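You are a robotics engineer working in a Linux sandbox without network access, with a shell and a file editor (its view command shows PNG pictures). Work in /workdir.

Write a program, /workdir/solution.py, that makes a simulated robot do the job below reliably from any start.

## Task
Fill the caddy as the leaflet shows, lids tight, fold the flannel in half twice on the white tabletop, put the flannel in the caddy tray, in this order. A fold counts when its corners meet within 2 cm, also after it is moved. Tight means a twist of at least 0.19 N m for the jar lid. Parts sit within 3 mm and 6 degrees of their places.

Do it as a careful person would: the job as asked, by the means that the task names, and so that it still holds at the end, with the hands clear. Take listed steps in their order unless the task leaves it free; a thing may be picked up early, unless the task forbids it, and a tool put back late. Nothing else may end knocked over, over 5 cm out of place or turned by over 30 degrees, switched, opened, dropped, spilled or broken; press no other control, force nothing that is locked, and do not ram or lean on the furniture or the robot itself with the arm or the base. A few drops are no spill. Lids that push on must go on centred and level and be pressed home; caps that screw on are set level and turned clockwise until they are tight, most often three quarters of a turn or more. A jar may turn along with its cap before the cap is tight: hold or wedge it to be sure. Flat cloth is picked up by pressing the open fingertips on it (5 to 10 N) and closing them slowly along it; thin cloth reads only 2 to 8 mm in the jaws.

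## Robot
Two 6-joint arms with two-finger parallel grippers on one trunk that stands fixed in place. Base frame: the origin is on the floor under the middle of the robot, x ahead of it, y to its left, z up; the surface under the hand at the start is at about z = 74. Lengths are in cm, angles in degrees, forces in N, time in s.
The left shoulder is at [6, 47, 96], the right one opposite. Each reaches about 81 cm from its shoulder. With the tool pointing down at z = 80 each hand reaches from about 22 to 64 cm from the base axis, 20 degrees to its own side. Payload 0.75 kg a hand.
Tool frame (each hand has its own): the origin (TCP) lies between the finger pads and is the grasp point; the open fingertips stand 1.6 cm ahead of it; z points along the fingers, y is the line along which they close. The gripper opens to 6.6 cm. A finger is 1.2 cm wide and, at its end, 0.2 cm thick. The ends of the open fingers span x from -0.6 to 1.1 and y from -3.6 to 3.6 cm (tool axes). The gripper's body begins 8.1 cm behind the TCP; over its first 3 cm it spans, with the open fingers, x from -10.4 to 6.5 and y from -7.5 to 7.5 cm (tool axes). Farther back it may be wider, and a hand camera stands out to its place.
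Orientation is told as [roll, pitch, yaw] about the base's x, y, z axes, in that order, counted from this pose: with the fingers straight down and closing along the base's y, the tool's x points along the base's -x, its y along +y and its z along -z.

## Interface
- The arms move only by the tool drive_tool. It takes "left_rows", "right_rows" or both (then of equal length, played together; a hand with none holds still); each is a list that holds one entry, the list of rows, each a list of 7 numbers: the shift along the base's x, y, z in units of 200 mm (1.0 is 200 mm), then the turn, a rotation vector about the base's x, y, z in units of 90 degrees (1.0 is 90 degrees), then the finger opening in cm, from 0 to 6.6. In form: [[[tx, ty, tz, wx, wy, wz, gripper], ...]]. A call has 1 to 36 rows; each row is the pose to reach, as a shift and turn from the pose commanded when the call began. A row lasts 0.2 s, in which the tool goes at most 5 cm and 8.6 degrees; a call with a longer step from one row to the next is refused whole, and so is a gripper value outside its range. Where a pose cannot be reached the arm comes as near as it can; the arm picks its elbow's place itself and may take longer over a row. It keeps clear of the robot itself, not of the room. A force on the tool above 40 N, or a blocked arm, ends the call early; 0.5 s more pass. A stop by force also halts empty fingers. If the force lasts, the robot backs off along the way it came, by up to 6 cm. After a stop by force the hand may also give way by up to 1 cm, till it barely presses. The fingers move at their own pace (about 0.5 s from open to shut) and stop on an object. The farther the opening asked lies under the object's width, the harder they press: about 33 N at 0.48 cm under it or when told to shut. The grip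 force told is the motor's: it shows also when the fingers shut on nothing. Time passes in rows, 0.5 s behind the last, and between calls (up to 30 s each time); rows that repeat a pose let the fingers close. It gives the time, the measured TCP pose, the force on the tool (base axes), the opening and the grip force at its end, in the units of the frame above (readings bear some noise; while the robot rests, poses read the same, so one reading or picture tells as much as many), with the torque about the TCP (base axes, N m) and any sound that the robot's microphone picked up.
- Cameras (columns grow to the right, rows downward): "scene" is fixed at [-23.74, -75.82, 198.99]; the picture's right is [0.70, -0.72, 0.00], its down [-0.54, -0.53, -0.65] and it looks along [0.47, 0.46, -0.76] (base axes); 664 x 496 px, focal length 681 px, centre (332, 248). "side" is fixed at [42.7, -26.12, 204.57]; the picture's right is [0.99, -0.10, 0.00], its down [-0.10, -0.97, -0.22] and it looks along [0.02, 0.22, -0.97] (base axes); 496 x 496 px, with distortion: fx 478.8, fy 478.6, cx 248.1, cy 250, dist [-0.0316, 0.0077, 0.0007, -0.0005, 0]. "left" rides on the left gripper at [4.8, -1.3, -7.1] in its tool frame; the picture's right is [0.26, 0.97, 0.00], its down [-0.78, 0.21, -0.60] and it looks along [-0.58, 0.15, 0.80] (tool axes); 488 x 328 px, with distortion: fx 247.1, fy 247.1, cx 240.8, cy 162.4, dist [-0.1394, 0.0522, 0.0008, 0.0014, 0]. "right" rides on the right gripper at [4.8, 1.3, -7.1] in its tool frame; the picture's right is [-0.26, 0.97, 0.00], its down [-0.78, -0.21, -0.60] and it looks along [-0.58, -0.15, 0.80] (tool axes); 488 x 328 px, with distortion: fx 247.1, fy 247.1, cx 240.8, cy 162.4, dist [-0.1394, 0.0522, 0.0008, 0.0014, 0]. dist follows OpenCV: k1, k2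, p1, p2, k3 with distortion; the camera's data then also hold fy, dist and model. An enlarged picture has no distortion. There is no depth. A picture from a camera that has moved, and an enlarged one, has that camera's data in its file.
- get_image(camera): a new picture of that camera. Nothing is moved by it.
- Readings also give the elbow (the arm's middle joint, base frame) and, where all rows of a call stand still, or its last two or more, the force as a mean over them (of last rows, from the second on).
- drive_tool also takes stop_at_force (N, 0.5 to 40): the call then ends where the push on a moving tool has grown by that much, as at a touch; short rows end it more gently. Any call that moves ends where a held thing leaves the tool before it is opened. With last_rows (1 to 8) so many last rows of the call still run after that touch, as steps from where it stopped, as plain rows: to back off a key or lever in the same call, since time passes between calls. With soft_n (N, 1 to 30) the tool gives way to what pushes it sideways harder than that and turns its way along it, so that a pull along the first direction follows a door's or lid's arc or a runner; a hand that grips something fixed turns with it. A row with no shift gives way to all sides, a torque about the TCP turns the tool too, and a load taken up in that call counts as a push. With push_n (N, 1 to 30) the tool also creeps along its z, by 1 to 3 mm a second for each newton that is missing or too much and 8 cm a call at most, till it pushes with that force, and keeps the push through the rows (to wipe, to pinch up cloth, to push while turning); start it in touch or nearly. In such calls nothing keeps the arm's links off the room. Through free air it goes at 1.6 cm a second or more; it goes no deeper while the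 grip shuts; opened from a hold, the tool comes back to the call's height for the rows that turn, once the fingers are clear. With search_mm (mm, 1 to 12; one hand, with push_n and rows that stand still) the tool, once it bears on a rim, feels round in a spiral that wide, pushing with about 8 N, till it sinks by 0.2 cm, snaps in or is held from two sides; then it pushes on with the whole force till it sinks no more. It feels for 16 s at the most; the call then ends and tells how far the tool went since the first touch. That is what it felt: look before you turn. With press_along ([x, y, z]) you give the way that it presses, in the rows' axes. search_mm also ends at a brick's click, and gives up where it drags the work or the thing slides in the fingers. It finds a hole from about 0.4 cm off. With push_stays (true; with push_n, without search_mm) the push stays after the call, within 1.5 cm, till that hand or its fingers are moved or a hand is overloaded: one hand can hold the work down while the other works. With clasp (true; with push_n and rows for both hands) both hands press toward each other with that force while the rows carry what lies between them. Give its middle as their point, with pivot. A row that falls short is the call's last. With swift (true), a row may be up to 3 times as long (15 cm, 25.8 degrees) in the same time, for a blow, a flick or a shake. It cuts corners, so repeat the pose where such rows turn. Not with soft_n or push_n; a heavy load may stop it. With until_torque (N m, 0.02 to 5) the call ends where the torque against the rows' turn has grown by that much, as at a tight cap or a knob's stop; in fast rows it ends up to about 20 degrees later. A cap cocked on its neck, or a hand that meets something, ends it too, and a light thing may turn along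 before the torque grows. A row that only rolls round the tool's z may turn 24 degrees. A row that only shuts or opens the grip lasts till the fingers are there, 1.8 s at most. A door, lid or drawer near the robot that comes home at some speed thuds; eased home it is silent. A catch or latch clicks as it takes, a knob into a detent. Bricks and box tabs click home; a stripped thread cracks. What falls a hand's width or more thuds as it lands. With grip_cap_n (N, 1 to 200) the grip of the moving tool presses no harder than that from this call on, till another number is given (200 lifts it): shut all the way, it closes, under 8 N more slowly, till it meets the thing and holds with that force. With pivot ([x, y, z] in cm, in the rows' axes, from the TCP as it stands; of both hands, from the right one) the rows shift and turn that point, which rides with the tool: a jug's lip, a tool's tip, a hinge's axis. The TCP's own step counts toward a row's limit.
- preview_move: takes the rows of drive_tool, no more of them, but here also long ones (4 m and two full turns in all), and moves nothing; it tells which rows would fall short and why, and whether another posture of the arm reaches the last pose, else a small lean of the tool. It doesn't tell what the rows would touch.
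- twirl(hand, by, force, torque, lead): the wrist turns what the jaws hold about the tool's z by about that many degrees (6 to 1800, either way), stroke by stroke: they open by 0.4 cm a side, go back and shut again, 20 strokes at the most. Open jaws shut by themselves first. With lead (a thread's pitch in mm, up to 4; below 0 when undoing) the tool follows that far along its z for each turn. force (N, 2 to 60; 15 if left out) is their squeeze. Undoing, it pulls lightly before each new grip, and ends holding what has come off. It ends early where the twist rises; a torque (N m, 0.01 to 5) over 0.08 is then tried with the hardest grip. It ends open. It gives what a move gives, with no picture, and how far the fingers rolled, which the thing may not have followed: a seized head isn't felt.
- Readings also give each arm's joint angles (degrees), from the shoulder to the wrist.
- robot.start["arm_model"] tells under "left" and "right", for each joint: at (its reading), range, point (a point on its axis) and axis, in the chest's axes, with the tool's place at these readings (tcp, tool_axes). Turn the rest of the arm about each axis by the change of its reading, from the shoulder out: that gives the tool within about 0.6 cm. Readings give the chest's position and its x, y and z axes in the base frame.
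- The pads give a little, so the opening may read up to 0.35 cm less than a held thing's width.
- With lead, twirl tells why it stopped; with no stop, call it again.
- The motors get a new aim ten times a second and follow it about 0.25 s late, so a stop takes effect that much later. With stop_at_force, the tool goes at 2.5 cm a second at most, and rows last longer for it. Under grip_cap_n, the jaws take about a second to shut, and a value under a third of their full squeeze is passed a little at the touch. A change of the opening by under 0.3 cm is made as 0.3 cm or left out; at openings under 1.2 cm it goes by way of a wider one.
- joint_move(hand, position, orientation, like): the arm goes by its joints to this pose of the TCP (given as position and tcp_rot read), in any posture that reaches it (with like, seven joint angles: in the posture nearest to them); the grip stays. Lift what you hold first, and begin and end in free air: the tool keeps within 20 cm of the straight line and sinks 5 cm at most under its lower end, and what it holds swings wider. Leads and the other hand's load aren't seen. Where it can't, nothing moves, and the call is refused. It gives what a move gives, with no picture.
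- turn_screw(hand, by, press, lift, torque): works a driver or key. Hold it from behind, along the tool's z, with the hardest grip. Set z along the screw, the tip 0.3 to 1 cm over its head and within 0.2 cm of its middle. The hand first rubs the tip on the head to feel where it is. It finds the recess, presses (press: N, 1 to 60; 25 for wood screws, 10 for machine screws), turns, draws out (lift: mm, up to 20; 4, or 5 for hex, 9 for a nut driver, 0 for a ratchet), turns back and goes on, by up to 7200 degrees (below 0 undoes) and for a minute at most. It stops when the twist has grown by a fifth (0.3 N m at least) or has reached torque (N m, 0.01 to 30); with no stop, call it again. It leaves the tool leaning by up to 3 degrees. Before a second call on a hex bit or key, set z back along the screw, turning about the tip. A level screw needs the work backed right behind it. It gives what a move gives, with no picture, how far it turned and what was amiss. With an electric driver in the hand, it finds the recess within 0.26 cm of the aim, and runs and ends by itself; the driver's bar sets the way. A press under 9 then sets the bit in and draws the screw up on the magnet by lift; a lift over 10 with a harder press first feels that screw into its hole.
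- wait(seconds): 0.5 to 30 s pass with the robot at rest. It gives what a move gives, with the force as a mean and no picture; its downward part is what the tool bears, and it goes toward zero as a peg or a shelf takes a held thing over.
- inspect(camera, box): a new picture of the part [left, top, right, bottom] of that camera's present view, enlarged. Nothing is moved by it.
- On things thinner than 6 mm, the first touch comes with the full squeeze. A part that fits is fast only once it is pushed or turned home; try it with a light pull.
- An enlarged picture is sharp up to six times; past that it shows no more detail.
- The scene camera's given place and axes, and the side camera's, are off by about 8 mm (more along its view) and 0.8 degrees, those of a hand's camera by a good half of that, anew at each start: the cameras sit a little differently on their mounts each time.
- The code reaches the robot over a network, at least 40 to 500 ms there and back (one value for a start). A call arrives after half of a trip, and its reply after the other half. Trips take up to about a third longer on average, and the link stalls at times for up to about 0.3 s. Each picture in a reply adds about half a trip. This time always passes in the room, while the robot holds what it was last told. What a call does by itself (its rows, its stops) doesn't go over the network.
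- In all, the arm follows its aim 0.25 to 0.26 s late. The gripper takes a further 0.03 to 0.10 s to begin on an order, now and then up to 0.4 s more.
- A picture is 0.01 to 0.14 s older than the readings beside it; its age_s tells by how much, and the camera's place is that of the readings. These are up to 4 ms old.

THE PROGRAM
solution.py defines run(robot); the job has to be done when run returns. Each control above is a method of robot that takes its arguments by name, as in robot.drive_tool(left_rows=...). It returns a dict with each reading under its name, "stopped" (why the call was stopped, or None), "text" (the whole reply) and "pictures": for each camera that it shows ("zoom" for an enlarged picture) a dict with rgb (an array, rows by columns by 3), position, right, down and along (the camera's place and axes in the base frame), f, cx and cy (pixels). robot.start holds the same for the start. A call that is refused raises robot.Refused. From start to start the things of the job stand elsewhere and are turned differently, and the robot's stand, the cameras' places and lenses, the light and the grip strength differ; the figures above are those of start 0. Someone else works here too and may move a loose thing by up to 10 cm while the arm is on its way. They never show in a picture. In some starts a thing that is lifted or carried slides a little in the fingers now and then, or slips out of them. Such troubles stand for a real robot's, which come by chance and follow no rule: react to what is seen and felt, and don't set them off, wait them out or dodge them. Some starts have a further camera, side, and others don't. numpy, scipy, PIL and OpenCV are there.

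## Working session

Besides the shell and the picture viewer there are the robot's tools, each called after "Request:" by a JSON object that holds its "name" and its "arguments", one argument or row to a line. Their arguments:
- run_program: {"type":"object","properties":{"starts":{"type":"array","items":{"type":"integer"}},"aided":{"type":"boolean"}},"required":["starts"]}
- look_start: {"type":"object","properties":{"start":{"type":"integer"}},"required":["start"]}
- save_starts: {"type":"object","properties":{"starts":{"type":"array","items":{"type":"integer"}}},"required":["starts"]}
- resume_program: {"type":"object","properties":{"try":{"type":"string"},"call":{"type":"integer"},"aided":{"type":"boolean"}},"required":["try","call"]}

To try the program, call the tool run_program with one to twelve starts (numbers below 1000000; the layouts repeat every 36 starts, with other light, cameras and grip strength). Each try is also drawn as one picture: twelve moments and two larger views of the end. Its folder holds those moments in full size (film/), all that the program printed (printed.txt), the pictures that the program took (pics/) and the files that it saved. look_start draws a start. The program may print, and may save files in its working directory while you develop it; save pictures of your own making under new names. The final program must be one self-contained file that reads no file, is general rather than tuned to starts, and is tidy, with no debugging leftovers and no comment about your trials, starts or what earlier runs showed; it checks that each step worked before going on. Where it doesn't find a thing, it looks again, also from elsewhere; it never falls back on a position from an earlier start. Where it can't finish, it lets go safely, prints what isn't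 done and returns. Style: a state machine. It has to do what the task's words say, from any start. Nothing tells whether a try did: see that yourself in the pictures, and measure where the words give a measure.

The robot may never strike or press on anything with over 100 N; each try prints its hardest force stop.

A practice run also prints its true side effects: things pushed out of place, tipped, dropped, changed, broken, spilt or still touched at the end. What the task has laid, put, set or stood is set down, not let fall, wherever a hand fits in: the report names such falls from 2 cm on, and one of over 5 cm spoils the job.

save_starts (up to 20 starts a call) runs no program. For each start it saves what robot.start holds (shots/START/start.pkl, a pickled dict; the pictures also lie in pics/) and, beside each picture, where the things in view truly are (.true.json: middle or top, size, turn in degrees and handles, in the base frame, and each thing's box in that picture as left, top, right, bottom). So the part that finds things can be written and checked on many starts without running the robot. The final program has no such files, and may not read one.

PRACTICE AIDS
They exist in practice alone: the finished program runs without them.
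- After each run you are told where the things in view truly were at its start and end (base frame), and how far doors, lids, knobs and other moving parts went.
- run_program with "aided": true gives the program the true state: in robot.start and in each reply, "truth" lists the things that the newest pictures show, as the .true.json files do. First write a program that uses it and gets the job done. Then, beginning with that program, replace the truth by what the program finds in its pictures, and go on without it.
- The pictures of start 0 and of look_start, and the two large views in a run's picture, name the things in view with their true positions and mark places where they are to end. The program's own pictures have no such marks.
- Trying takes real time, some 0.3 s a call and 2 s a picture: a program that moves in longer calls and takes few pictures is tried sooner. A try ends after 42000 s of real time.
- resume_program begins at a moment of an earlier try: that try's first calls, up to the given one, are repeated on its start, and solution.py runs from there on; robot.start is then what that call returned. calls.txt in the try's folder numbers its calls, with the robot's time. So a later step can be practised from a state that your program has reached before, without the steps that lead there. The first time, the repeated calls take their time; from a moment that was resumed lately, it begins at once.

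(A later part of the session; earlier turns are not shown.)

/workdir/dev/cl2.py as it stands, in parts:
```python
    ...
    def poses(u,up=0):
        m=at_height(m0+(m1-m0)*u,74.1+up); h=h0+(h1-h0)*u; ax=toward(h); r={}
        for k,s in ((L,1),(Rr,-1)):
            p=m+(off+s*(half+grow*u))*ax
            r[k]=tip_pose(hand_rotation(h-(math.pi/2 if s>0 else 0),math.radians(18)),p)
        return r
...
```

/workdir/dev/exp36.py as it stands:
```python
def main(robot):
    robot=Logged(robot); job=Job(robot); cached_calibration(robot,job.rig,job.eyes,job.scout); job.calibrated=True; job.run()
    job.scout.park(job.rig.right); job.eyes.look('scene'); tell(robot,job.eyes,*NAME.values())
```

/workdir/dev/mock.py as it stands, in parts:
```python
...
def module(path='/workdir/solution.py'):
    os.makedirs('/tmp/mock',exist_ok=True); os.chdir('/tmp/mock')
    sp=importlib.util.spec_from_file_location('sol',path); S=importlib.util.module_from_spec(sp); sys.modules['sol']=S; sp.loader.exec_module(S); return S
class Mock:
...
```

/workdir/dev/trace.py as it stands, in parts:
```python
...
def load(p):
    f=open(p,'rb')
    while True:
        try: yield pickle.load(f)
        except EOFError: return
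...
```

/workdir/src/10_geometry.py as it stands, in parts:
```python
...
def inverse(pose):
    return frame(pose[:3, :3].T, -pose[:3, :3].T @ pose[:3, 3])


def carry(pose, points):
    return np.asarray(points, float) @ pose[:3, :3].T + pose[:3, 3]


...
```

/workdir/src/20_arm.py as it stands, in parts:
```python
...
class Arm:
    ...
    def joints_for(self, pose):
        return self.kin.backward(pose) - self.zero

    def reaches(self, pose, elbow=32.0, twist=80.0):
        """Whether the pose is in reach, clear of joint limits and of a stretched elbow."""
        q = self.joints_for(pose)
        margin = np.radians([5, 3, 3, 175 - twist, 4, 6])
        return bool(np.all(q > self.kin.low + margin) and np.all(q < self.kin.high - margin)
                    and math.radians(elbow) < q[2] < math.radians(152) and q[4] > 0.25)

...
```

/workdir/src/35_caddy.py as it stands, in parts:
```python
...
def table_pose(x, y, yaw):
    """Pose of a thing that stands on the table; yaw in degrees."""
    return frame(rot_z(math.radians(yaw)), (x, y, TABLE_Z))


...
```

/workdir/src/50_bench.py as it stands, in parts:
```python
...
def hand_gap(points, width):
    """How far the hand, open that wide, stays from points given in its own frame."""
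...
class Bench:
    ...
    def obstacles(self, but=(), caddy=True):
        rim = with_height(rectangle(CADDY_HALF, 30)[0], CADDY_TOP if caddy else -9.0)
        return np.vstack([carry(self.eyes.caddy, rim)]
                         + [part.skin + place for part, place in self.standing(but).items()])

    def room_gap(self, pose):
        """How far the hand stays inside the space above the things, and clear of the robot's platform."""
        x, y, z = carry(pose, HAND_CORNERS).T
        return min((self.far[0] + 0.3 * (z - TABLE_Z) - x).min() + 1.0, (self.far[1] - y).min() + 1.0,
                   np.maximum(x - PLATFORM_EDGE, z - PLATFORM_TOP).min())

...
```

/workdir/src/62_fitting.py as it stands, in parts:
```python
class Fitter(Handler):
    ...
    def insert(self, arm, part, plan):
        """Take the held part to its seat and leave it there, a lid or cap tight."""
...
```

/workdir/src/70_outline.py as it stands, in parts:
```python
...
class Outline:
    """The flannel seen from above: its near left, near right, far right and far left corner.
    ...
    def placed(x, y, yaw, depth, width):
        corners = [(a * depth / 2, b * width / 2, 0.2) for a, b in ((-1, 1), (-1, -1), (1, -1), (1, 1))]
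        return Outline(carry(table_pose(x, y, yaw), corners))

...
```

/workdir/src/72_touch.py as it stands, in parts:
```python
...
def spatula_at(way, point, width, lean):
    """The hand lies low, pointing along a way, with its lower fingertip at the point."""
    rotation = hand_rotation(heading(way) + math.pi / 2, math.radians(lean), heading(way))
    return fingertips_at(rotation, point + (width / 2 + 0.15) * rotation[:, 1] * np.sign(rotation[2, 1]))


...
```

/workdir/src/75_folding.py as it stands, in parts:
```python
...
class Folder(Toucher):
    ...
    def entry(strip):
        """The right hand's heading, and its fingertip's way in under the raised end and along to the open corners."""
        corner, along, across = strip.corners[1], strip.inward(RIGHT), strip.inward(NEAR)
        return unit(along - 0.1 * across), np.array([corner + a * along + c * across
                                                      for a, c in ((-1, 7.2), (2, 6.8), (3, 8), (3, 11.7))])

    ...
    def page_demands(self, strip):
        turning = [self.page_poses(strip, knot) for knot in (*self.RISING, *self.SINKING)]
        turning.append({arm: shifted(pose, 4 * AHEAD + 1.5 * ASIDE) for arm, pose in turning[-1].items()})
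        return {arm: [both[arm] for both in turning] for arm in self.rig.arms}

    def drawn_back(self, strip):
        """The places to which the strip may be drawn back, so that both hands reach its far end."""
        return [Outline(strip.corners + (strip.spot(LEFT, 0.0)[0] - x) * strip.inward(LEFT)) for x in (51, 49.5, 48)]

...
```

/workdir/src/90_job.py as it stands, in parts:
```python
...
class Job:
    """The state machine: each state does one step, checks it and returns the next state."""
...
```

```bash
cd /workdir && cat > dev/tq18.py <<'EOF'
import sys,json,glob; sys.path.insert(0,'/workdir/dev')
from mock import *
S=module(); S.dbg=lambda *a: None
def truth(n):
    f=(glob.glob(f'/workdir/shots/{n}/*scene*.true.json')+glob.glob(f'/workdir/shots/{n}/*/*scene*.true.json'))[0]; return {t['name']:t for t in json.load(open(f))['things']}
n=int(sys.argv[1]); m=Mock(S); J=S.Job(m); T=truth(n); c=T['caddy']; J.eyes.caddy=S.table_pose(*c['centre'][:2],c['yaw']); J.bench.seated=list(S.PARTS); F=J.folder
print(c['centre'],c['yaw']); ob=J.bench.obstacles(); L,R=J.rig.arms
for y in F.LINES[:14]-1:
    strip=S.Outline.placed(48.8,y,-90,S.HALF_SHEET,S.SHEET)
    way,points=F.entry(strip); poses=F.page_demands(F.drawn_back(strip)[-1]); poses[R]+=[S.spatula_at(way,p,6.6,54) for p in points[::3]]
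    print(y,'elbR',np.round([np.degrees(R.joints_for(p)[2]) for p in poses[R]]),'gap',np.round([S.hand_gap(S.carry(S.inverse(p),ob),6) for p in poses[R]],1),'room',np.round(min(J.bench.room_gap(p) for p in poses[R]),1), 'L',all(L.reaches(p,20,125) for p in poses[L]))
EOF
python3 dev/tq18.py 14; python3 dev/tq17.py 2>&1 | cut -c1-170
```

```text
[39.5, -23.8, 75.5] 174.0
0.0 elbR [103.  98.  95.  95.  91.  84.  81.  66.  88.  97.] gap [ 5.3  4.3  1.9  1.9  0.6 -1.1 -2.  -2.   3.2 -0.4] room 1.1 L True
1.0 elbR [100.  96.  93.  93.  89.  82.  79.  64.  85.  94.] gap [ 5.4  4.2  2.   2.   0.2 -1.2 -1.9 -2.1  3.4 -0.2] room 1.1 L True
2.0 elbR [98. 94. 91. 91. 87. 80. 77. 61. 82. 91.] gap [ 6.   4.4  1.6  1.6 -0.2 -1.5 -2.  -1.2  4.1  0.2] room 1.1 L True
3.0 elbR [95. 92. 89. 89. 84. 77. 74. 58. 78. 89.] gap [ 7.   4.3  1.4  1.4 -0.2 -1.4 -1.6 -0.3  4.3  0.8] room 1.1 L True
4.0 elbR [93. 89. 86. 86. 82. 75. 72. 55. 75. 86.] gap [ 7.2  4.2  1.4  1.4 -0.1 -1.2 -0.8  0.5  5.3  1.1] room 1.1 L True
5.0 elbR [90. 87. 84. 84. 80. 72. 69. 51. 72. 83.] gap [ 8.2  4.2  1.8  1.8  0.8 -0.7 -0.4  1.3  6.3  1.4] room 1.1 L True
6.0 elbR [87. 84. 81. 81. 77. 70. 67. 48. 68. 80.] gap [ 8.8  4.4  2.7  2.7  1.7 -0.2 -0.2  2.1  7.3  2.4] room 1.1 L True
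7.0 elbR [84. 81. 79. 79. 74. 67. 64. 43. 64. 76.] gap [8.8 4.9 3.6 3.6 2.6 0.3 0.3 2.9 8.3 3.4] room 1.1 L True
8.0 elbR [81. 78. 76. 76. 72. 64. 61. 38. 59. 73.] gap [8.8 5.8 4.6 4.6 3.5 0.9 0.8 3.5 9.  4.4] room 1.1 L True
9.0 elbR [78. 75. 73. 73. 69. 61. 57. 32. 55. 69.] gap [8.9 6.8 5.5 5.5 4.4 1.7 1.5 3.8 9.  5.4] room 1.1 L True
10.0 elbR [75. 72. 70. 70. 66. 58. 54. 22. 49. 66.] gap [9.  7.7 6.4 6.4 5.3 2.4 2.4 4.3 9.  6.4] room 1.1 L True
11.0 elbR [71. 69. 67. 67. 62. 54. 50. 11. 43. 62.] gap [9.  8.7 7.3 7.3 6.2 3.3 3.1 4.5 9.  7.4] room 1.1 L True
12.0 elbR [68. 65. 63. 63. 59. 50. 45. 11. 36. 57.] gap [9.  9.  8.2 8.2 7.  4.2 3.9 5.  9.  8.4] room 1.1 L True
13.0 elbR [64. 62. 59. 59. 55. 45. 40. 11. 25. 52.] gap [9.  9.  9.  9.  7.9 5.  4.6 5.7 9.  9. ] room 1.1 L True
HANDS 0.0 (array([37.5,  5.9, 82.1]), array([37. ,  1.7, 77.8]))
 0 B 1.0 E 51.0 P stay [[(0,0),(0,0)],[(50,10),(0,0)]] body/obst/room [-1.7  1.1 -0.7]
HANDS 0.0 (array([37.6,  4.9, 82.2]), array([37. ,  0.8, 78.7]))
 1 B 0.0 E 51.0 P stay [[(0,0),(0,0)],[(50,10),(90,10)]] body/obst/room [-0.8  1.4 -0.7]
HANDS 0.0 (array([37.6,  9.9, 82. ]), array([37. ,  5.7, 77.7]))
 2 B 5.0 E 49.5 P stay [[(0,0),(0,0)],[(25,0),(0,0)]] body/obst/room [-2.   0.8 -1.9]
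HANDS 0.0 (array([37.6,  8.9, 82. ]), array([37. ,  4.7, 77.8]))
 3 B 4.0 E 49.5 P stay [[(0,0),(0,0)],[(25,0),(0,0)]] body/obst/room [-1.9  1.1 -1.9]
HANDS 0.0 (array([37.6,  4.9, 82.2]), array([37. ,  0.7, 77.7]))
 4 B 0.0 E 51.0 P stay [[(0,0),(0,0)],[(50,10),(0,0)]] body/obst/room [-1.8  1.5 -0.7]
HANDS 0.0 (array([37.6,  9.9, 82. ]), array([37. ,  5.7, 77.9]))
 5 B 5.0 E 49.5 P stay [[(0,0),(0,0,0.65)],[(25,0),(25,0)]] body/obst/room [-1.9  1.4 -1.8]
HANDS 0.0 (array([37.6,  9.9, 82. ]), array([37. ,  5.7, 77.6]))
 6 B 5.0 E 49.5 P stay [[(0,0),(0,0,0.65)],[(25,0),(0,0)]] body/obst/room [-2.2  1.  -1.9]
HANDS 0.0 (array([37.6,  7.9, 82.1]), array([37. ,  3.7, 77.8]))
 7 B 3.0 E 51.0 P stay [[(0,0),(0,0)],[(25,0),(0,0)]] body/obst/room [-1.9  1.2 -1.9]
HANDS 0.0 (array([37.6,  7.9, 82.1]), array([37. ,  3.7, 77.8]))
 8 B 3.0 E 51.0 P stay [[(0,0),(0,0)],[(25,0),(0,0)]] body/obst/room [-1.9  1.1 -1.9]
HANDS 0.0 (array([37.5,  4.8, 82.2]), array([37. ,  0.7, 77.8]))
 9 B 0.0 E 51.0 P stay [[(0,0),(0,0)],[(50,10),(0,0)]] body/obst/room [-1.7  1.1 -0.7]
HANDS 0.0 (array([37.6,  5.9, 82.1]), array([37. ,  1.7, 77.8]))
10 B 1.0 E 51.0 P stay [[(0,0),(0,0)],[(50,10),(0,0)]] body/obst/room [-1.8  1.1 -0.7]
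HANDS 0.0 (array([37.5,  4.8, 82.2]), array([37. ,  0.7, 77.9]))
11 B 0.0 E 51.0 P stay [[(0,0),(0,0)],[(50,10),(0,0)]] body/obst/room [-1.7  1.5 -0.7]
HANDS 0.0 (array([37.6,  9.9, 82. ]), array([37. ,  5.7, 77.8]))
12 B 5.0 E 49.5 P stay [[(0,0),(0,0)],[(25,0),(0,0)]] body/obst/room [-2.   1.5 -1.9]
HANDS 0.0 (array([37.6,  5.9, 82.1]), array([37. ,  1.7, 77.8]))
13 B 1.0 E 51.0 P stay [[(0,0),(0,0)],[(50,10),(0,0)]] body/obst/room [-1.7  0.9 -0.7]
14 !! there is no room to fold the flannel again [[(0,0),(0,0,0.65)]] body/obst/room [ 2.7  1.2 -0.7]
HANDS 0.0 (array([37.5,  4.8, 82.2]), array([37. ,  0.7, 77.9]))
15 B 0.0 E 51.0 P stay [[(0,0),(0,0)],[(50,10),(0,0)]] body/obst/room [-1.7  1.2 -0.7]
HANDS 0.0 (array([37.5,  4.8, 82.2]), array([37. ,  0.7, 77.9]))
16 B 0.0 E 51.0 P stay [[(0,0),(0,0)],[(50,10),(0,0)]] body/obst/room [-1.7  1.4 -0.7]
HANDS 0.0 (array([37.5,  4.8, 82.2]), array([37. ,  0.7, 77.9]))
17 B 0.0 E 51.0 P stay [[(0,0),(0,0)],[(50,10),(0,0)]] body/obst/room [-1.6  1.5 -0.7]
HANDS 0.0 (array([37.5,  4.8, 82.2]), array([37. ,  0.7, 77.9]))
18 B 0.0 E 51.0 P stay [[(0,0),(0,0)],[(50,10),(0,0)]] body/obst/room [-1.6  1.4 -0.7]
HANDS 0.0 (array([37.6,  5.9, 82.1]), array([37. ,  1.7, 77.7]))
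19 B 1.0 E 51.0 P stay [[(0,0),(0,0)],[(50,10),(0,0)]] body/obst/room [-1.9  1.1 -0.7]
HANDS 0.0 (array([37.5,  4.8, 82.2]), array([37. ,  0.7, 77.8]))
20 B 0.0 E 51.0 P stay [[(0,0),(0,0)],[(50,10),(0,0)]] body/obst/room [-1.7  1.2 -0.7]
HANDS 0.0 (array([37.6,  8.9, 82. ]), array([37. ,  4.7, 77.8]))
21 B 4.0 E 49.5 P stay [[(0,0),(0,0)],[(25,0),(0,0)]] body/obst/room [-1.9  1.1 -1.9]
HANDS 0.0 (array([37.6,  8.9, 82. ]), array([37. ,  4.7, 77.8]))
22 B 4.0 E 49.5 P stay [[(0,0),(0,0)],[(25,0),(0,0)]] body/obst/room [-1.9  1.4 -1.9]
HANDS 0.0 (array([37.6,  6.9, 82.1]), array([37. ,  2.7, 77.6]))
23 B 2.0 E 51.0 P stay [[(0,0),(0,0,0.65)],[(50,0),(0,0)]] body/obst/room [-2.   1.6 -0.7]
HANDS 0.0 (array([37.6, 10.9, 82. ]), array([37. ,  6.7, 77.8]))
24 B 6.0 E 48.0 P [47.  3.  5.] [[(0,0),(-90,0,0.65)],[(25,0),(25,10,0.65)],[(0,0)]] body/obst/room [-2.   1.  -1.8]
HANDS 0.0 (array([37.5,  4.8, 82.2]), array([37. ,  0.7, 77.8]))
25 B 0.0 E 51.0 P stay [[(0,0),(0,0)],[(50,10),(0,0)]] body/obst/room [-1.7  1.3 -0.7]
HANDS 0.0 (array([37.5,  4.8, 82.2]), array([37. ,  0.7, 77.8]))
26 B 0.0 E 51.0 P stay [[(0,0),(0,0)],[(50,10),(0,0)]] body/obst/room [-1.7  1.4 -0.7]
27 B 0.0 E 51.0 P stay [[(0,0),(0,0,0.65)],[(50,10),(-25,0)]] body/obst/room [-2.2  1.5 -0.7]
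HANDS 0.0 (array([37.6,  7.9, 82.1]), array([37. ,  3.7, 77.6]))
28 B 3.0 E 51.0 P stay [[(0,0),(0,0,0.65)],[(25,0),(0,0)]] body/obst/room [-2.   1.  -1.9]
HANDS 0.0 (array([37.6,  6.9, 82.1]), array([37. ,  2.7, 77.6]))
29 B 2.0 E 51.0 P stay [[(0,0),(50,0)],[(50,0),(0,0)]] body/obst/room [-2.   0.9 -0.7]
HANDS 0.0 (array([37.6,  6.9, 82.1]), array([37. ,  2.7, 77.7]))
30 B 2.0 E 51.0 P stay [[(0,0),(0,0,0.65)],[(50,0),(0,0)]] body/obst/room [-1.9  1.3 -0.7]
HANDS 0.0 (array([37.6,  6.9, 82.1]), array([37. ,  2.7, 77.8]))
31 B 2.0 E 51.0 P stay [[(0,0),(0,0)],[(50,0),(0,0)]] body/obst/room [-1.8  1.4 -0.7]
HANDS 0.0 (array([37.6,  8.9, 82. ]), array([37. ,  4.7, 77.8]))
32 B 4.0 E 49.5 P stay [[(0,0),(0,0)],[(25,0),(0,0)]] body/obst/room [-1.9  0.7 -1.9]
HANDS 0.0 (array([37.5,  4.8, 82.2]), array([37. ,  0.7, 77.8]))
33 B 0.0 E 51.0 P stay [[(0,0),(0,0)],[(50,10),(0,0)]] body/obst/room [-1.7  1.1 -0.7]
HANDS 0.0 (array([37.6,  7.9, 82.1]), array([37. ,  3.7, 77.5]))
34 B 3.0 E 51.0 P stay [[(0,0),(50,0)],[(25,0),(0,0)]] body/obst/room [-2.2  1.3 -1.9]
HANDS 0.0 (array([37.6,  7.9, 82.1]), array([36.7,  3.9, 77.4]))
35 B 3.0 E 51.0 P stay [[(0,0),(50,0,0.65)],[(25,0),(90,0)]] body/obst/room [-0.7  1.2 -1.8]
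```

```bash
cd /workdir && cat >> dev/tq18.py <<'EOF'
for y in (7,8,9):
    strip=S.Outline.placed(48.8,y,-90,S.HALF_SHEET,S.SHEET)
    way,points=F.entry(strip); poses=F.page_demands(F.drawn_back(strip)[-1]); poses[R]+=[S.spatula_at(way,p,6.6,54) for p in points[::3]]
    for p in poses[R]: print(y,np.degrees(R.joints_for(p)).round(),R.reaches(p,20,125))
    print([round(J.bench.room_gap(p),1) for p in poses[L]],[round(S.hand_gap(S.carry(S.inverse(p),ob),6),1) for p in poses[L]])
print(np.degrees(R.kin.low),np.degrees(R.kin.high))
EOF
python3 dev/tq18.py 14 | tail -36
```

```text
12.0 elbR [68. 65. 63. 63. 59. 50. 45. 11. 36. 57.] gap [9.  9.  8.2 8.2 7.  4.2 3.9 5.  9.  8.4] room 1.1 L True
13.0 elbR [64. 62. 59. 59. 55. 45. 40. 11. 25. 52.] gap [9.  9.  9.  9.  7.9 5.  4.6 5.7 9.  9. ] room 1.1 L True
7 [ 72.  32.  84. -15.  52. -11.] True
7 [ 59.  34.  81.  12.  50. -37.] True
7 [ 53.  39.  79.  19.  45. -48.] True
7 [ 53.  39.  79.  19.  45. -48.] True
7 [ 50.  43.  74.  24.  44. -55.] True
7 [ 45.  52.  67.  31.  43. -65.] True
7 [ 44.  55.  64.  31.  43. -66.] True
7 [ 43.  65.  43.  27.  53. -60.] True
7 [ 78.  59.  64. -65.  58.  20.] True
7 [ 72.  54.  76. -72.  51.  26.] True
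[np.float64(4.1), np.float64(5.0), np.float64(8.9), np.float64(8.9), np.float64(10.6), np.float64(8.3), np.float64(7.2), np.float64(3.2)] [np.float64(9.0), np.float64(9.0), np.float64(9.0), np.float64(9.0), np.float64(9.0), np.float64(9.0), np.float64(9.0), np.float64(9.0)]
8 [ 73.  34.  81. -15.  53. -11.] True
8 [ 60.  36.  78.  12.  51. -36.] True
8 [ 54.  40.  76.  18.  46. -47.] True
8 [ 54.  40.  76.  18.  46. -47.] True
8 [ 50.  45.  72.  23.  45. -53.] True
8 [ 46.  54.  64.  30.  44. -63.] True
8 [ 45.  57.  61.  30.  44. -64.] True
8 [ 43.  68.  38.  26.  55. -58.] False
8 [ 78.  61.  59. -64.  59.  18.] True
8 [ 72.  55.  73. -70.  52.  24.] True
[np.float64(4.1), np.float64(5.0), np.float64(8.9), np.float64(8.9), np.float64(10.6), np.float64(8.3), np.float64(7.2), np.float64(3.2)] [np.float64(9.0), np.float64(9.0), np.float64(9.0), np.float64(9.0), np.float64(9.0), np.float64(9.0), np.float64(9.0), np.float64(9.0)]
9 [ 73.  36.  78. -15.  55. -11.] True
9 [ 60.  37.  75.  11.  52. -35.] True
9 [ 55.  42.  73.  18.  47. -45.] True
9 [ 55.  42.  73.  18.  47. -45.] True
9 [ 51.  46.  69.  22.  46. -52.] True
9 [ 47.  55.  61.  29.  45. -61.] True
9 [ 46.  58.  57.  29.  45. -62.] True
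9 [ 44.  71.  32.  25.  58. -56.] False
9 [ 78.  64.  55. -63.  60.  15.] True
9 [ 73.  57.  69. -69.  53.  22.] True
[np.float64(4.1), np.float64(5.0), np.float64(8.9), np.float64(8.9), np.float64(10.6), np.float64(8.3), np.float64(7.2), np.float64(3.2)] [np.float64(9.0), np.float64(9.0), np.float64(9.0), np.float64(9.0), np.float64(9.0), np.float64(9.0), np.float64(9.0), np.float64(9.0)]
[-175. -104.    2. -175. -105. -175.] [175.  70. 178. 175. 126. 175.]
```

```bash
cd /workdir && sed -i 's/for x in (51, 49.5, 48)\]/for x in (51, 49.5, 48, 46.5)]/' src/75_folding.py && python3 dev/tq17.py 14 0 24 2>&1 | cut -c1-170 && dev/mk2.sh dev/exp36.py; cat dev/f2.sh dev/cs.sh; cat dev/calib0.py
```

```text
14 !! there is no room to fold the flannel again [[(0,0),(0,0,0.65)]] body/obst/room [ 2.7  1.2 -0.7]
HANDS 0.0 (array([37.5,  5.9, 82.1]), array([37. ,  1.7, 77.8]))
 0 B 1.0 E 51.0 P stay [[(0,0),(0,0)],[(50,10),(0,0)]] body/obst/room [-1.7  1.1 -0.7]
HANDS 0.0 (array([37.6, 10.9, 82. ]), array([37. ,  6.7, 77.8]))
24 B 6.0 E 48.0 P [47.  3.  5.] [[(0,0),(-90,0,0.65)],[(25,0),(25,10,0.65)],[(0,0)]] body/obst/room [-2.   1.  -1.8]
ok
#!/bin/bash
# page-turn summary of runs
cd /workdir; for r in "$@"; do for d in runs/${r}_*; do echo -n "${d#runs/}: "; tr '\n' '~' < $d/debug.txt | sed 's/DOWN[^~]*~//g; s/SCOOP [a-z]* [-0-9.]* [-0-9.]*~//g; s/DRAG[^~]*~//g; s/SEEN [0-9]* [01] [^~]*~//g; s/PINCH1[^~]*~//g; s/~/ /g; s/  */ /g; s/\[(array[^~]*)\]//' | cut -c1-${W:-520}; echo; done; done
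#!/bin/bash
# cloth summary of a run
cd /workdir; for d in runs/$1_*; do echo "== ${d#runs/}"; grep -E "${2:-SEEN|PINCH|BITE|SCOOP|TROUBLE|CRASH|Error}" $d/debug.txt | sed 's/  */ /g; s/\[ /[/g' | cut -c1-${3:-150}; tail -1 $d/printed.txt; done
def cached_calibration(robot,rig,eyes,scout):
    key='/workdir/cache/c2_'+'_'.join(str(v) for v in robot.start['left_position']+robot.start['right_position'])
    if _os.path.exists(key):
        eyes.errors,eyes.caddy=_pk.load(open(key,'rb'))
        for arm,errors in zip(rig.arms,eyes.errors.reshape(2,12)): arm.zero,arm.mount=np.radians(errors[:6]),arm.given_mount@nudge(errors[6:])
    else:
        for k in range(3):
            try: scout.calibrate(); break
            except Trouble as e: dbg('TROUBLE',e)
        _pk.dump((eyes.errors,eyes.caddy),open(key,'wb'))
def counter():
    f='/workdir/cache/count'; import fcntl
    with open(f,'a+') as h:
        fcntl.flock(h,fcntl.LOCK_EX); h.seek(0); n=len(h.read()); h.write('x')
    return n
def resumed_job(raw,run):
    robot=Logged(raw); now=robot.start; robot.start=_pk.load(open('/workdir/runs/%s/log.pkl'%run,'rb'))[3]
    for c,p in robot.start['pictures'].items(): p['rgb']=cv2.imread('/workdir/runs/%s/pics/000_%s.png'%(run,c))[:,:,::-1]
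    job=Job(robot); cached_calibration(robot,job.rig,job.eyes,job.scout); job.calibrated=True
    for a in job.rig.arms: a.read(now); a.lag=a.slack(a.q)[0]; a.grip=min(a.width,6.6)
    return robot,job
```

```bash
cd /workdir && python3 dev/tq18.py 14 | head -15 | cut -c1-170;  python3 dev/tq18.py 14 | grep False
```

```text
[39.5, -23.8, 75.5] 174.0
0.0 elbR [104. 101.  98.  98.  94.  87.  85.  71.  88.  97.] gap [ 5.7  4.3  1.9  1.9  0.6 -1.3 -1.9 -2.   3.2 -0.4] room 1.1 L True
1.0 elbR [102.  99.  96.  96.  92.  85.  83.  68.  85.  94.] gap [ 5.8  4.2  2.   2.   0.2 -2.  -1.9 -2.1  3.4 -0.2] room 1.1 L True
2.0 elbR [99. 96. 94. 94. 90. 83. 81. 66. 82. 91.] gap [ 6.1  5.   1.6  1.6 -0.2 -2.1 -1.8 -1.2  4.1  0.2] room 1.1 L True
3.0 elbR [97. 94. 91. 91. 88. 81. 78. 63. 78. 89.] gap [ 7.1  5.7  1.5  1.5 -0.2 -2.1 -1.9 -0.3  4.3  0.8] room 1.1 L True
4.0 elbR [94. 91. 89. 89. 85. 79. 76. 60. 75. 86.] gap [ 7.6  5.7  1.5  1.5 -0.1 -1.9 -1.7  0.5  5.3  1.1] room 1.1 L True
5.0 elbR [91. 89. 87. 87. 83. 76. 74. 57. 72. 83.] gap [ 8.3  5.5  1.8  1.8  0.8 -1.2 -1.2  1.2  6.3  1.4] room 1.1 L True
6.0 elbR [89. 86. 84. 84. 80. 74. 71. 54. 68. 80.] gap [ 9.   5.5  2.7  2.7  1.7 -0.6 -0.7  2.   7.3  2.4] room 1.1 L True
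7.0 elbR [86. 84. 81. 81. 78. 71. 68. 50. 64. 76.] gap [ 9.   5.8  3.6  3.6  2.6  0.3 -0.1  2.3  8.3  3.4] room 1.1 L True
8.0 elbR [83. 81. 79. 79. 75. 68. 65. 46. 59. 73.] gap [9.  6.2 4.6 4.6 3.5 0.9 0.7 2.6 9.  4.4] room 1.1 L True
9.0 elbR [79. 78. 76. 76. 72. 65. 62. 41. 55. 69.] gap [9.  6.8 5.5 5.5 4.4 1.7 1.5 3.  9.  5.4] room 1.1 L True
10.0 elbR [76. 75. 73. 73. 69. 62. 59. 35. 49. 66.] gap [9.  7.7 6.4 6.4 5.3 2.4 2.4 3.5 9.  6.4] room 1.1 L True
11.0 elbR [73. 72. 70. 70. 66. 59. 55. 28. 43. 62.] gap [9.  8.7 7.3 7.3 6.2 3.3 3.1 4.3 9.  7.4] room 1.1 L True
12.0 elbR [69. 68. 66. 66. 63. 55. 51. 11. 36. 57.] gap [9.  9.  8.2 8.2 7.  4.2 3.9 5.  9.  8.4] room 1.1 L True
13.0 elbR [65. 65. 63. 63. 59. 51. 47. 11. 25. 52.] gap [9.  9.  9.  9.  7.9 5.  4.6 5.7 9.  9. ] room 1.1 L True
```

```bash
cd /workdir && python3 dev/tq17.py 14 2>&1 | cut -c1-170; cat dev/mock.py | head -60
```

```text
HANDS 0.0 (array([37.6, 13.9, 81.9]), array([37. ,  9.7, 77.7]))
14 B 9.0 E 46.5 P [47.  3.  5.] [[(0,0),(0,0,0.65)],[(25,0),(25,10,0.65)],[(0,0)]] body/obst/room [-2.3  1.2 -1.8]
"""kinematics-only stand-in for the robot: catches reach and row errors offline"""
import sys,os,math,numpy as np,importlib.util
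sys.path.insert(0,'/workdir/dev'); import common
from scipy.spatial.transform import Rotation as Ro
BOXES=np.array([[[-10.4,-3,-13],[0,3,-8.1]],[[-2.5,-7.5,-11.5],[2.5,7.5,-8.1]],[[0,-3.5,-11],[6.8,3.5,-6.3]],[[-2,-5,-8.1],[2,5,-3]],[[-3.5,-3.5,-20],[3.5,3.5,-11]]])
PTS=np.vstack([lo+(hi-lo)*np.stack(np.meshgrid(*[np.linspace(0,1,6)]*3),-1).reshape(-1,3) for lo,hi in BOXES])
def module(path='/workdir/solution.py'):
    os.makedirs('/tmp/mock',exist_ok=True); os.chdir('/tmp/mock')
    sp=importlib.util.spec_from_file_location('sol',path); S=importlib.util.module_from_spec(sp); sys.modules['sol']=S; sp.loader.exec_module(S); return S
class Mock:
    class Refused(Exception): pass
    def __init__(self,S,n=33):
        self.S=S; self.start=common.start(n); self.rig=S.Rig(self); self.P={a.side:a.pose for a in self.rig.arms}; self.g={'left':6.6,'right':6.6}; self.worst={}
    def reply(self,text=''):
        r={'stopped':None,'text':text,'pictures':{}}
        for s,P in self.P.items():
            r[s+'_position']=list(P[:3,3]); r[s+'_tcp_rot']=list(Ro.from_matrix(P[:3,:3]@self.S.HAND_DOWN.T).as_euler('xyz',degrees=True)); r[s+'_grip_width']=self.g[s]; r[s+'_contact_force']=[0,0,0]; r[s+'_moment']=[0,0,0]
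        return r
    def drive_tool(self,**kw):
        S=self.S
        tr={a.side:[self.P[a.side]] for a in self.rig.arms}
        for a in self.rig.arms:
            rows=kw.get(a.side+'_rows')
            if not rows: continue
            base=self.P[a.side]
            for r in rows[0]:
                P=S.frame(S.turn(np.array(r[3:6])*math.pi/2)@base[:3,:3],base[:3,3]+20*np.array(r[:3])); q=a.kin.backward(P)
                tr[a.side].append(P)
                if np.any(q<a.kin.low) or np.any(q>a.kin.high) or q[2]<math.radians(34): print('REACH',a.side,P[:3,3].round(1),np.degrees(q).round())
            self.P[a.side]=P; self.g[a.side]=r[6]
        worst=9
        for k in range(max(map(len,tr.values()))):
            A,B=(t[min(k,len(t)-1)] for t in tr.values())
            for P,Q in ((A,B),(B,A)):
                p=S.carry(S.inverse(P)@Q,PTS); d=min(np.linalg.norm(np.maximum(np.maximum(lo-p,p-hi),0),axis=1).min() for lo,hi in BOXES)
                if d<worst: worst,where=d,(A[:3,3].round(1),B[:3,3].round(1))
        if worst<.15: print('HANDS',round(worst,1),where)
        return self.reply()
```

Request:
{"name": "run_program", "arguments": {
  "starts": [4,5,6,7,8,10],
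  "aided": true
}}

```text
start 4: the program ran to its end; ended at 183 s after 127 calls; force stops 0; side effects: none; picture: runs/102_start4/film.png
truly, at the start (base frame, cm): caddy middle [45.1, -30.3, 75.5], turned -108.0 degrees; soaking jar middle [50.6, 52.4, 76.8], turned 92.0 degrees; ring sieve middle [41.0, 31.6, 76.3], turned 24.0 degrees; silver wash bottle middle [32.1, -8.8, 78.5], turned 175.0 degrees; eye loupe middle [27.9, 37.3, 76.2], turned 118.0 degrees; ring brush middle [34.3, 33.1, 78.5], turned -107.0 degrees; jar lid middle [57.5, 27.4, 74.7], turned -25.0 degrees; bottle cap middle [47.5, 21.1, 75.0], turned -12.0 degrees; flannel middle [48.2, 4.5, 74.2], its own corners [[31.9, 17.2, 74.1], [34.9, -11.2, 74.3], [64.5, -8.3, 74.1], [61.6, 20.2, 74.1]], 96% lying open; white tabletop top [56.2, 7.5, 74.0], turned -90.0 degrees; caddy tray top [49.5, -31.7, 74.8], turned -108.0 degrees
truly, at the end (base frame, cm): caddy middle [45.1, -30.3, 75.5], turned -108.0 degrees; soaking jar middle [50.6, 52.4, 76.8], turned 92.0 degrees; ring sieve middle [41.0, 31.6, 76.3], turned 24.0 degrees; silver wash bottle middle [32.1, -8.8, 78.5], turned 175.0 degrees; eye loupe middle [27.9, 37.3, 76.2], turned 118.0 degrees; ring brush middle [34.3, 33.1, 78.5], turned -107.0 degrees; jar lid middle [57.5, 27.4, 74.7], turned -25.0 degrees; bottle cap middle [47.5, 21.1, 75.0], turned -12.0 degrees; flannel middle [48.2, 4.5, 74.2], its own corners [[31.9, 17.2, 74.1], [34.9, -11.2, 74.3], [64.5, -8.3, 74.1], [61.6, 20.2, 74.1]], 96% lying open; white tabletop top [56.2, 7.5, 74.0], turned -90.0 degrees; caddy tray top [49.5, -31.7, 74.8], turned -108.0 degrees; supply carton middle [80.5, 47.0, 79.0], turned -87.0 degrees
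hand_over: the jar is not where it was
hand_over: the jar is not where it was
hand_over: the jar is not where it was
hand_over: the jar is not where it was
not done: jar, sieve, lid, bottle, cap, loupe, brush

start 5: the program ran to its end; ended at 728 s after 473 calls; force stops 0; side effects: none; picture: runs/102_start5/film.png
truly, at the start (base frame, cm): caddy middle [42.6, -23.0, 75.5], turned -103.0 degrees; soaking jar middle [37.6, 34.5, 76.8], turned 132.0 degrees; ring sieve middle [23.0, 14.5, 76.3], turned -157.0 degrees; silver wash bottle middle [47.4, 30.4, 78.5], turned -160.0 degrees; eye loupe middle [32.1, 26.0, 76.2], turned 107.0 degrees; ring brush middle [21.6, 41.1, 78.5], turned -73.0 degrees; jar lid middle [52.7, 47.9, 74.7], turned 97.0 degrees; bottle cap middle [38.5, 45.5, 75.0], turned -8.0 degrees; flannel middle [43.2, 9.5, 74.2], its own corners [[26.9, 22.2, 74.1], [29.9, -6.2, 74.3], [59.5, -3.3, 74.1], [56.6, 25.2, 74.1]], 96% lying open; white tabletop top [51.2, 12.5, 74.0], turned -90.0 degrees; caddy tray top [47.0, -24.0, 74.8], turned -103.0 degrees; leaflet middle [71.5, -2.9, 87.3], turned -89.0 degrees
truly, at the end (base frame, cm): caddy middle [42.6, -23.0, 75.5], turned -103.0 degrees; soaking jar middle [34.2, -14.4, 77.6], turned -82.0 degrees; ring sieve middle [34.1, -14.3, 77.5], turned 108.0 degrees; silver wash bottle middle [30.7, -21.0, 79.3], turned 134.0 degrees; eye loupe middle [30.0, -26.9, 78.3], turned -34.0 degrees; ring brush middle [21.6, 41.1, 78.5], turned -73.0 degrees; jar lid middle [34.2, -14.4, 80.0], turned 87.0 degrees; bottle cap middle [30.7, -21.0, 83.5], turned 107.0 degrees; flannel middle [34.1, 7.3, 74.1], its own corners [[26.7, 26.9, 74.1], [14.8, 0.1, 72.8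], [41.3, -12.3, 74.1], [53.8, 14.7, 74.1]], 100% lying open; white tabletop top [51.2, 12.5, 74.0], turned -90.0 degrees
seat: the loupe is not where it was
hand_over: no way to hand the loupe over
seat: the loupe is not where it was
secure: the loupe does not sit right
not done: loupe, brush

start 6: the program ran to its end; ended at 988 s after 561 calls; force stops 0; side effects: none; picture: runs/102_start6/film.png
truly, at the start (base frame, cm): caddy middle [42.5, -29.1, 75.5], turned -158.0 degrees; soaking jar middle [27.5, -2.1, 76.8], turned 59.0 degrees; ring sieve middle [37.2, 32.2, 76.3], turned 65.0 degrees; silver wash bottle middle [30.6, 27.2, 78.5], turned -51.0 degrees; eye loupe middle [57.7, 35.3, 76.2], turned 28.0 degrees; ring brush middle [27.8, 36.9, 78.5], turned -74.0 degrees; jar lid middle [34.7, 47.0, 74.7], turned -92.0 degrees; bottle cap middle [46.4, 26.8, 75.0], turned 111.0 degrees; flannel middle [49.7, 6.1, 74.2], its own corners [[33.7, 19.2, 74.1], [36.1, -9.3, 74.3], [65.7, -7.1, 74.1], [63.4, 21.5, 74.1]], 97% lying open; white tabletop top [56.2, 7.5, 74.0], turned -90.0 degrees; caddy tray top [44.2, -33.4, 74.8], turned -158.0 degrees
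truly, at the end (base frame, cm): caddy middle [42.5, -29.1, 75.5], turned -158.0 degrees; soaking jar middle [44.7, -17.4, 77.6], turned -107.0 degrees; ring sieve middle [44.7, -17.5, 77.5], turned -177.0 degrees; silver wash bottle middle [37.3, -18.2, 79.3], turned -103.0 degrees; eye loupe middle [31.2, -20.7, 77.0], turned -77.0 degrees; ring brush middle [36.2, -24.1, 79.3], turned 173.0 degrees; jar lid middle [44.7, -17.4, 80.0], turned -17.0 degrees; bottle cap middle [37.3, -18.2, 83.4], turned -132.0 degrees; flannel middle [49.0, 5.2, 74.2], its own corners [[63.9, -1.4, 74.1], [34.1, -1.8, 74.1], [34.3, -2.2, 74.2], [64.1, -1.9, 74.2]], 51% lying open; white tabletop top [56.2, 7.5, 74.0], turned -90.0 degrees; caddy tray top [44.2, -33.4, 74.8], turned -158.0 degrees; leaflet middle [76.6, -12.1, 87.3], turned -93.0 degrees
view_flannel: the flannel's outline is not in sight
view_flannel: the flannel's outline is not in sight
view_flannel: the flannel's outline is not in sight
view_flannel: the flannel's outline is not in sight
not done:

start 7: the program ran to its end; ended at 899 s after 552 calls; force stops 0; side effects: none; picture: runs/102_start7/film.png
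truly, at the start (base frame, cm): caddy middle [45.3, -28.9, 75.5], turned -8.0 degrees; soaking jar middle [57.2, 28.4, 76.8], turned -20.0 degrees; ring sieve middle [40.3, 46.4, 76.3], turned 124.0 degrees; silver wash bottle middle [48.5, 54.2, 78.5], turned 147.0 degrees; eye loupe middle [35.8, 21.9, 76.2], turned -58.0 degrees; ring brush middle [29.2, 34.6, 78.5], turned -107.0 degrees; jar lid middle [43.2, 29.1, 74.7], turned 175.0 degrees; bottle cap middle [31.4, 28.0, 75.0], turned 62.0 degrees; flannel middle [49.9, 5.5, 74.2], its own corners [[34.3, 19.0, 74.1], [35.9, -9.5, 74.3], [65.5, -8.1, 74.1], [64.0, 20.5, 74.1]], 96% lying open; white tabletop top [56.2, 7.5, 74.0], turned -90.0 degrees; caddy tray top [45.9, -24.3, 74.8], turned -8.0 degrees
truly, at the end (base frame, cm): caddy middle [45.3, -28.9, 75.5], turned -8.0 degrees; soaking jar middle [37.6, -37.9, 77.6], turned 144.0 degrees; ring sieve middle [37.6, -37.9, 77.5], turned 174.0 degrees; silver wash bottle middle [44.5, -40.9, 79.3], turned 117.0 degrees; eye loupe middle [51.1, -41.7, 77.0], turned -55.0 degrees; ring brush middle [48.3, -36.4, 79.4], turned 28.0 degrees; jar lid middle [37.6, -37.9, 80.0], turned -125.0 degrees; bottle cap middle [44.5, -40.9, 83.4], turned 55.0 degrees; flannel middle [42.0, 3.7, 74.4], its own corners [[49.2, -2.2, 74.1], [49.8, -2.3, 74.8], [49.8, -2.0, 74.4], [49.7, -2.3, 74.3]], 26% lying open; white tabletop top [56.2, 7.5, 74.0], turned -90.0 degrees; caddy tray top [45.9, -24.3, 74.8], turned -8.0 degrees
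seat: the jar is not where it was
secure: the loupe does not sit right
stow: the flannel is not where it was
stow: the flannel is not where it was
stow: the flannel is not where it was
stow: the flannel is not where it was
not done:

start 8: the program ran to its end; ended at 815 s after 497 calls; force stops 0; side effects: none; picture: runs/102_start8/film.png
truly, at the start (base frame, cm): caddy middle [41.1, -26.3, 75.5], turned -78.0 degrees; soaking jar middle [27.4, 19.5, 76.8], turned 53.0 degrees; ring sieve middle [46.1, 43.5, 76.3], turned 17.0 degrees; silver wash bottle middle [34.7, 32.5, 78.5], turned -56.0 degrees; eye loupe middle [42.1, 53.4, 76.2], turned 174.0 degrees; ring brush middle [36.4, 43.3, 78.5], turned -117.0 degrees; jar lid middle [45.3, 26.1, 74.7], turned 38.0 degrees; bottle cap middle [29.3, 11.3, 75.0], turned 155.0 degrees; flannel middle [48.2, 4.5, 74.2], its own corners [[31.9, 17.2, 74.1], [34.9, -11.2, 74.3], [64.5, -8.3, 74.1], [61.6, 20.2, 74.1]], 96% lying open; white tabletop top [56.2, 7.5, 74.0], turned -90.0 degrees; caddy tray top [45.6, -25.4, 74.8], turned -78.0 degrees
truly, at the end (base frame, cm): caddy middle [41.1, -26.3, 75.5], turned -78.0 degrees; soaking jar middle [30.0, -22.0, 77.6], turned -114.0 degrees; silver wash bottle middle [29.5, -29.5, 79.3], turned -109.0 degrees; eye loupe middle [30.9, -35.9, 77.0], turned 56.0 degrees; ring brush middle [35.0, -31.6, 79.3], turned -140.0 degrees; jar lid middle [30.0, -22.0, 80.0], turned 165.0 degrees; bottle cap middle [29.5, -29.4, 83.5], turned 136.0 degrees; flannel middle [44.8, 2.7, 74.5], its own corners [[53.2, -2.1, 74.1], [52.9, -2.5, 75.1], [53.3, -1.9, 74.5], [53.4, -2.4, 74.3]], 26% lying open; white tabletop top [56.2, 7.5, 74.0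], turned -90.0 degrees; caddy tray top [45.6, -25.4, 74.8], turned -78.0 degrees
stow: the flannel is not where it was
stow: the flannel is not where it was
stow: the flannel is not where it was
stow: the flannel is not where it was
not done:

start 10: the program ran to its end; ended at 1114 s after 616 calls; force stops 2, the hardest at 40 N; side effects: none; picture: runs/102_start10/film.png
truly, at the start (base frame, cm): caddy middle [38.7, -30.5, 75.5], turned -14.0 degrees; soaking jar middle [33.0, 36.6, 76.8], turned 60.0 degrees; ring sieve middle [40.9, 34.5, 76.3], turned 175.0 degrees; silver wash bottle middle [54.9, 27.6, 78.5], turned 88.0 degrees; eye loupe middle [36.2, 23.9, 76.2], turned 107.0 degrees; ring brush middle [39.6, 40.6, 78.5], turned -98.0 degrees; jar lid middle [48.7, 43.5, 74.7], turned 162.0 degrees; bottle cap middle [29.2, 25.9, 75.0], turned 165.0 degrees; flannel middle [48.2, 4.5, 74.2], its own corners [[31.9, 17.2, 74.1], [34.9, -11.2, 74.3], [64.5, -8.3, 74.1], [61.6, 20.2, 74.1]], 96% lying open; white tabletop top [56.2, 7.5, 74.0], turned -90.0 degrees; caddy tray top [39.8, -26.1, 74.8], turned -14.0 degrees
truly, at the end (base frame, cm): caddy middle [38.7, -30.5, 75.5], turned -14.0 degrees; soaking jar middle [30.0, -38.7, 77.6], turned 131.0 degrees; ring sieve middle [30.0, -38.6, 77.5], turned -106.0 degrees; silver wash bottle middle [36.6, -42.3, 79.3], turned 15.0 degrees; eye loupe middle [43.1, -43.9, 77.0], turned 106.0 degrees; ring brush middle [40.9, -38.2, 79.3], turned 4.0 degrees; jar lid middle [30.0, -38.7, 80.0], turned -175.0 degrees; bottle cap middle [36.6, -42.3, 83.4], turned -97.0 degrees; flannel middle [43.4, 3.1, 74.4], its own corners [[51.4, -1.5, 74.1], [51.4, -3.0, 74.8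], [51.6, -2.5, 74.4], [51.7, -1.5, 74.3]], 26% lying open; white tabletop top [56.2, 7.5, 74.0], turned -90.0 degrees; caddy tray top [39.8, -26.0, 74.8], turned -14.0 degrees
fold_twice: stopped in row 11 (left hand): the force on the tool passed its limit at 40 N (the readings are from after the stop); the commanded pose is now the measured one
fold_twice: stopped in row 7 (left hand): the force on the tool passed its limit at 40 N (the readings are from after the stop); the commanded pose is now the measured one
stow: the flannel is not where it was
stow: the flannel is not where it was
stow: the flannel is not where it was
stow: the flannel is not where it was
not done:
```

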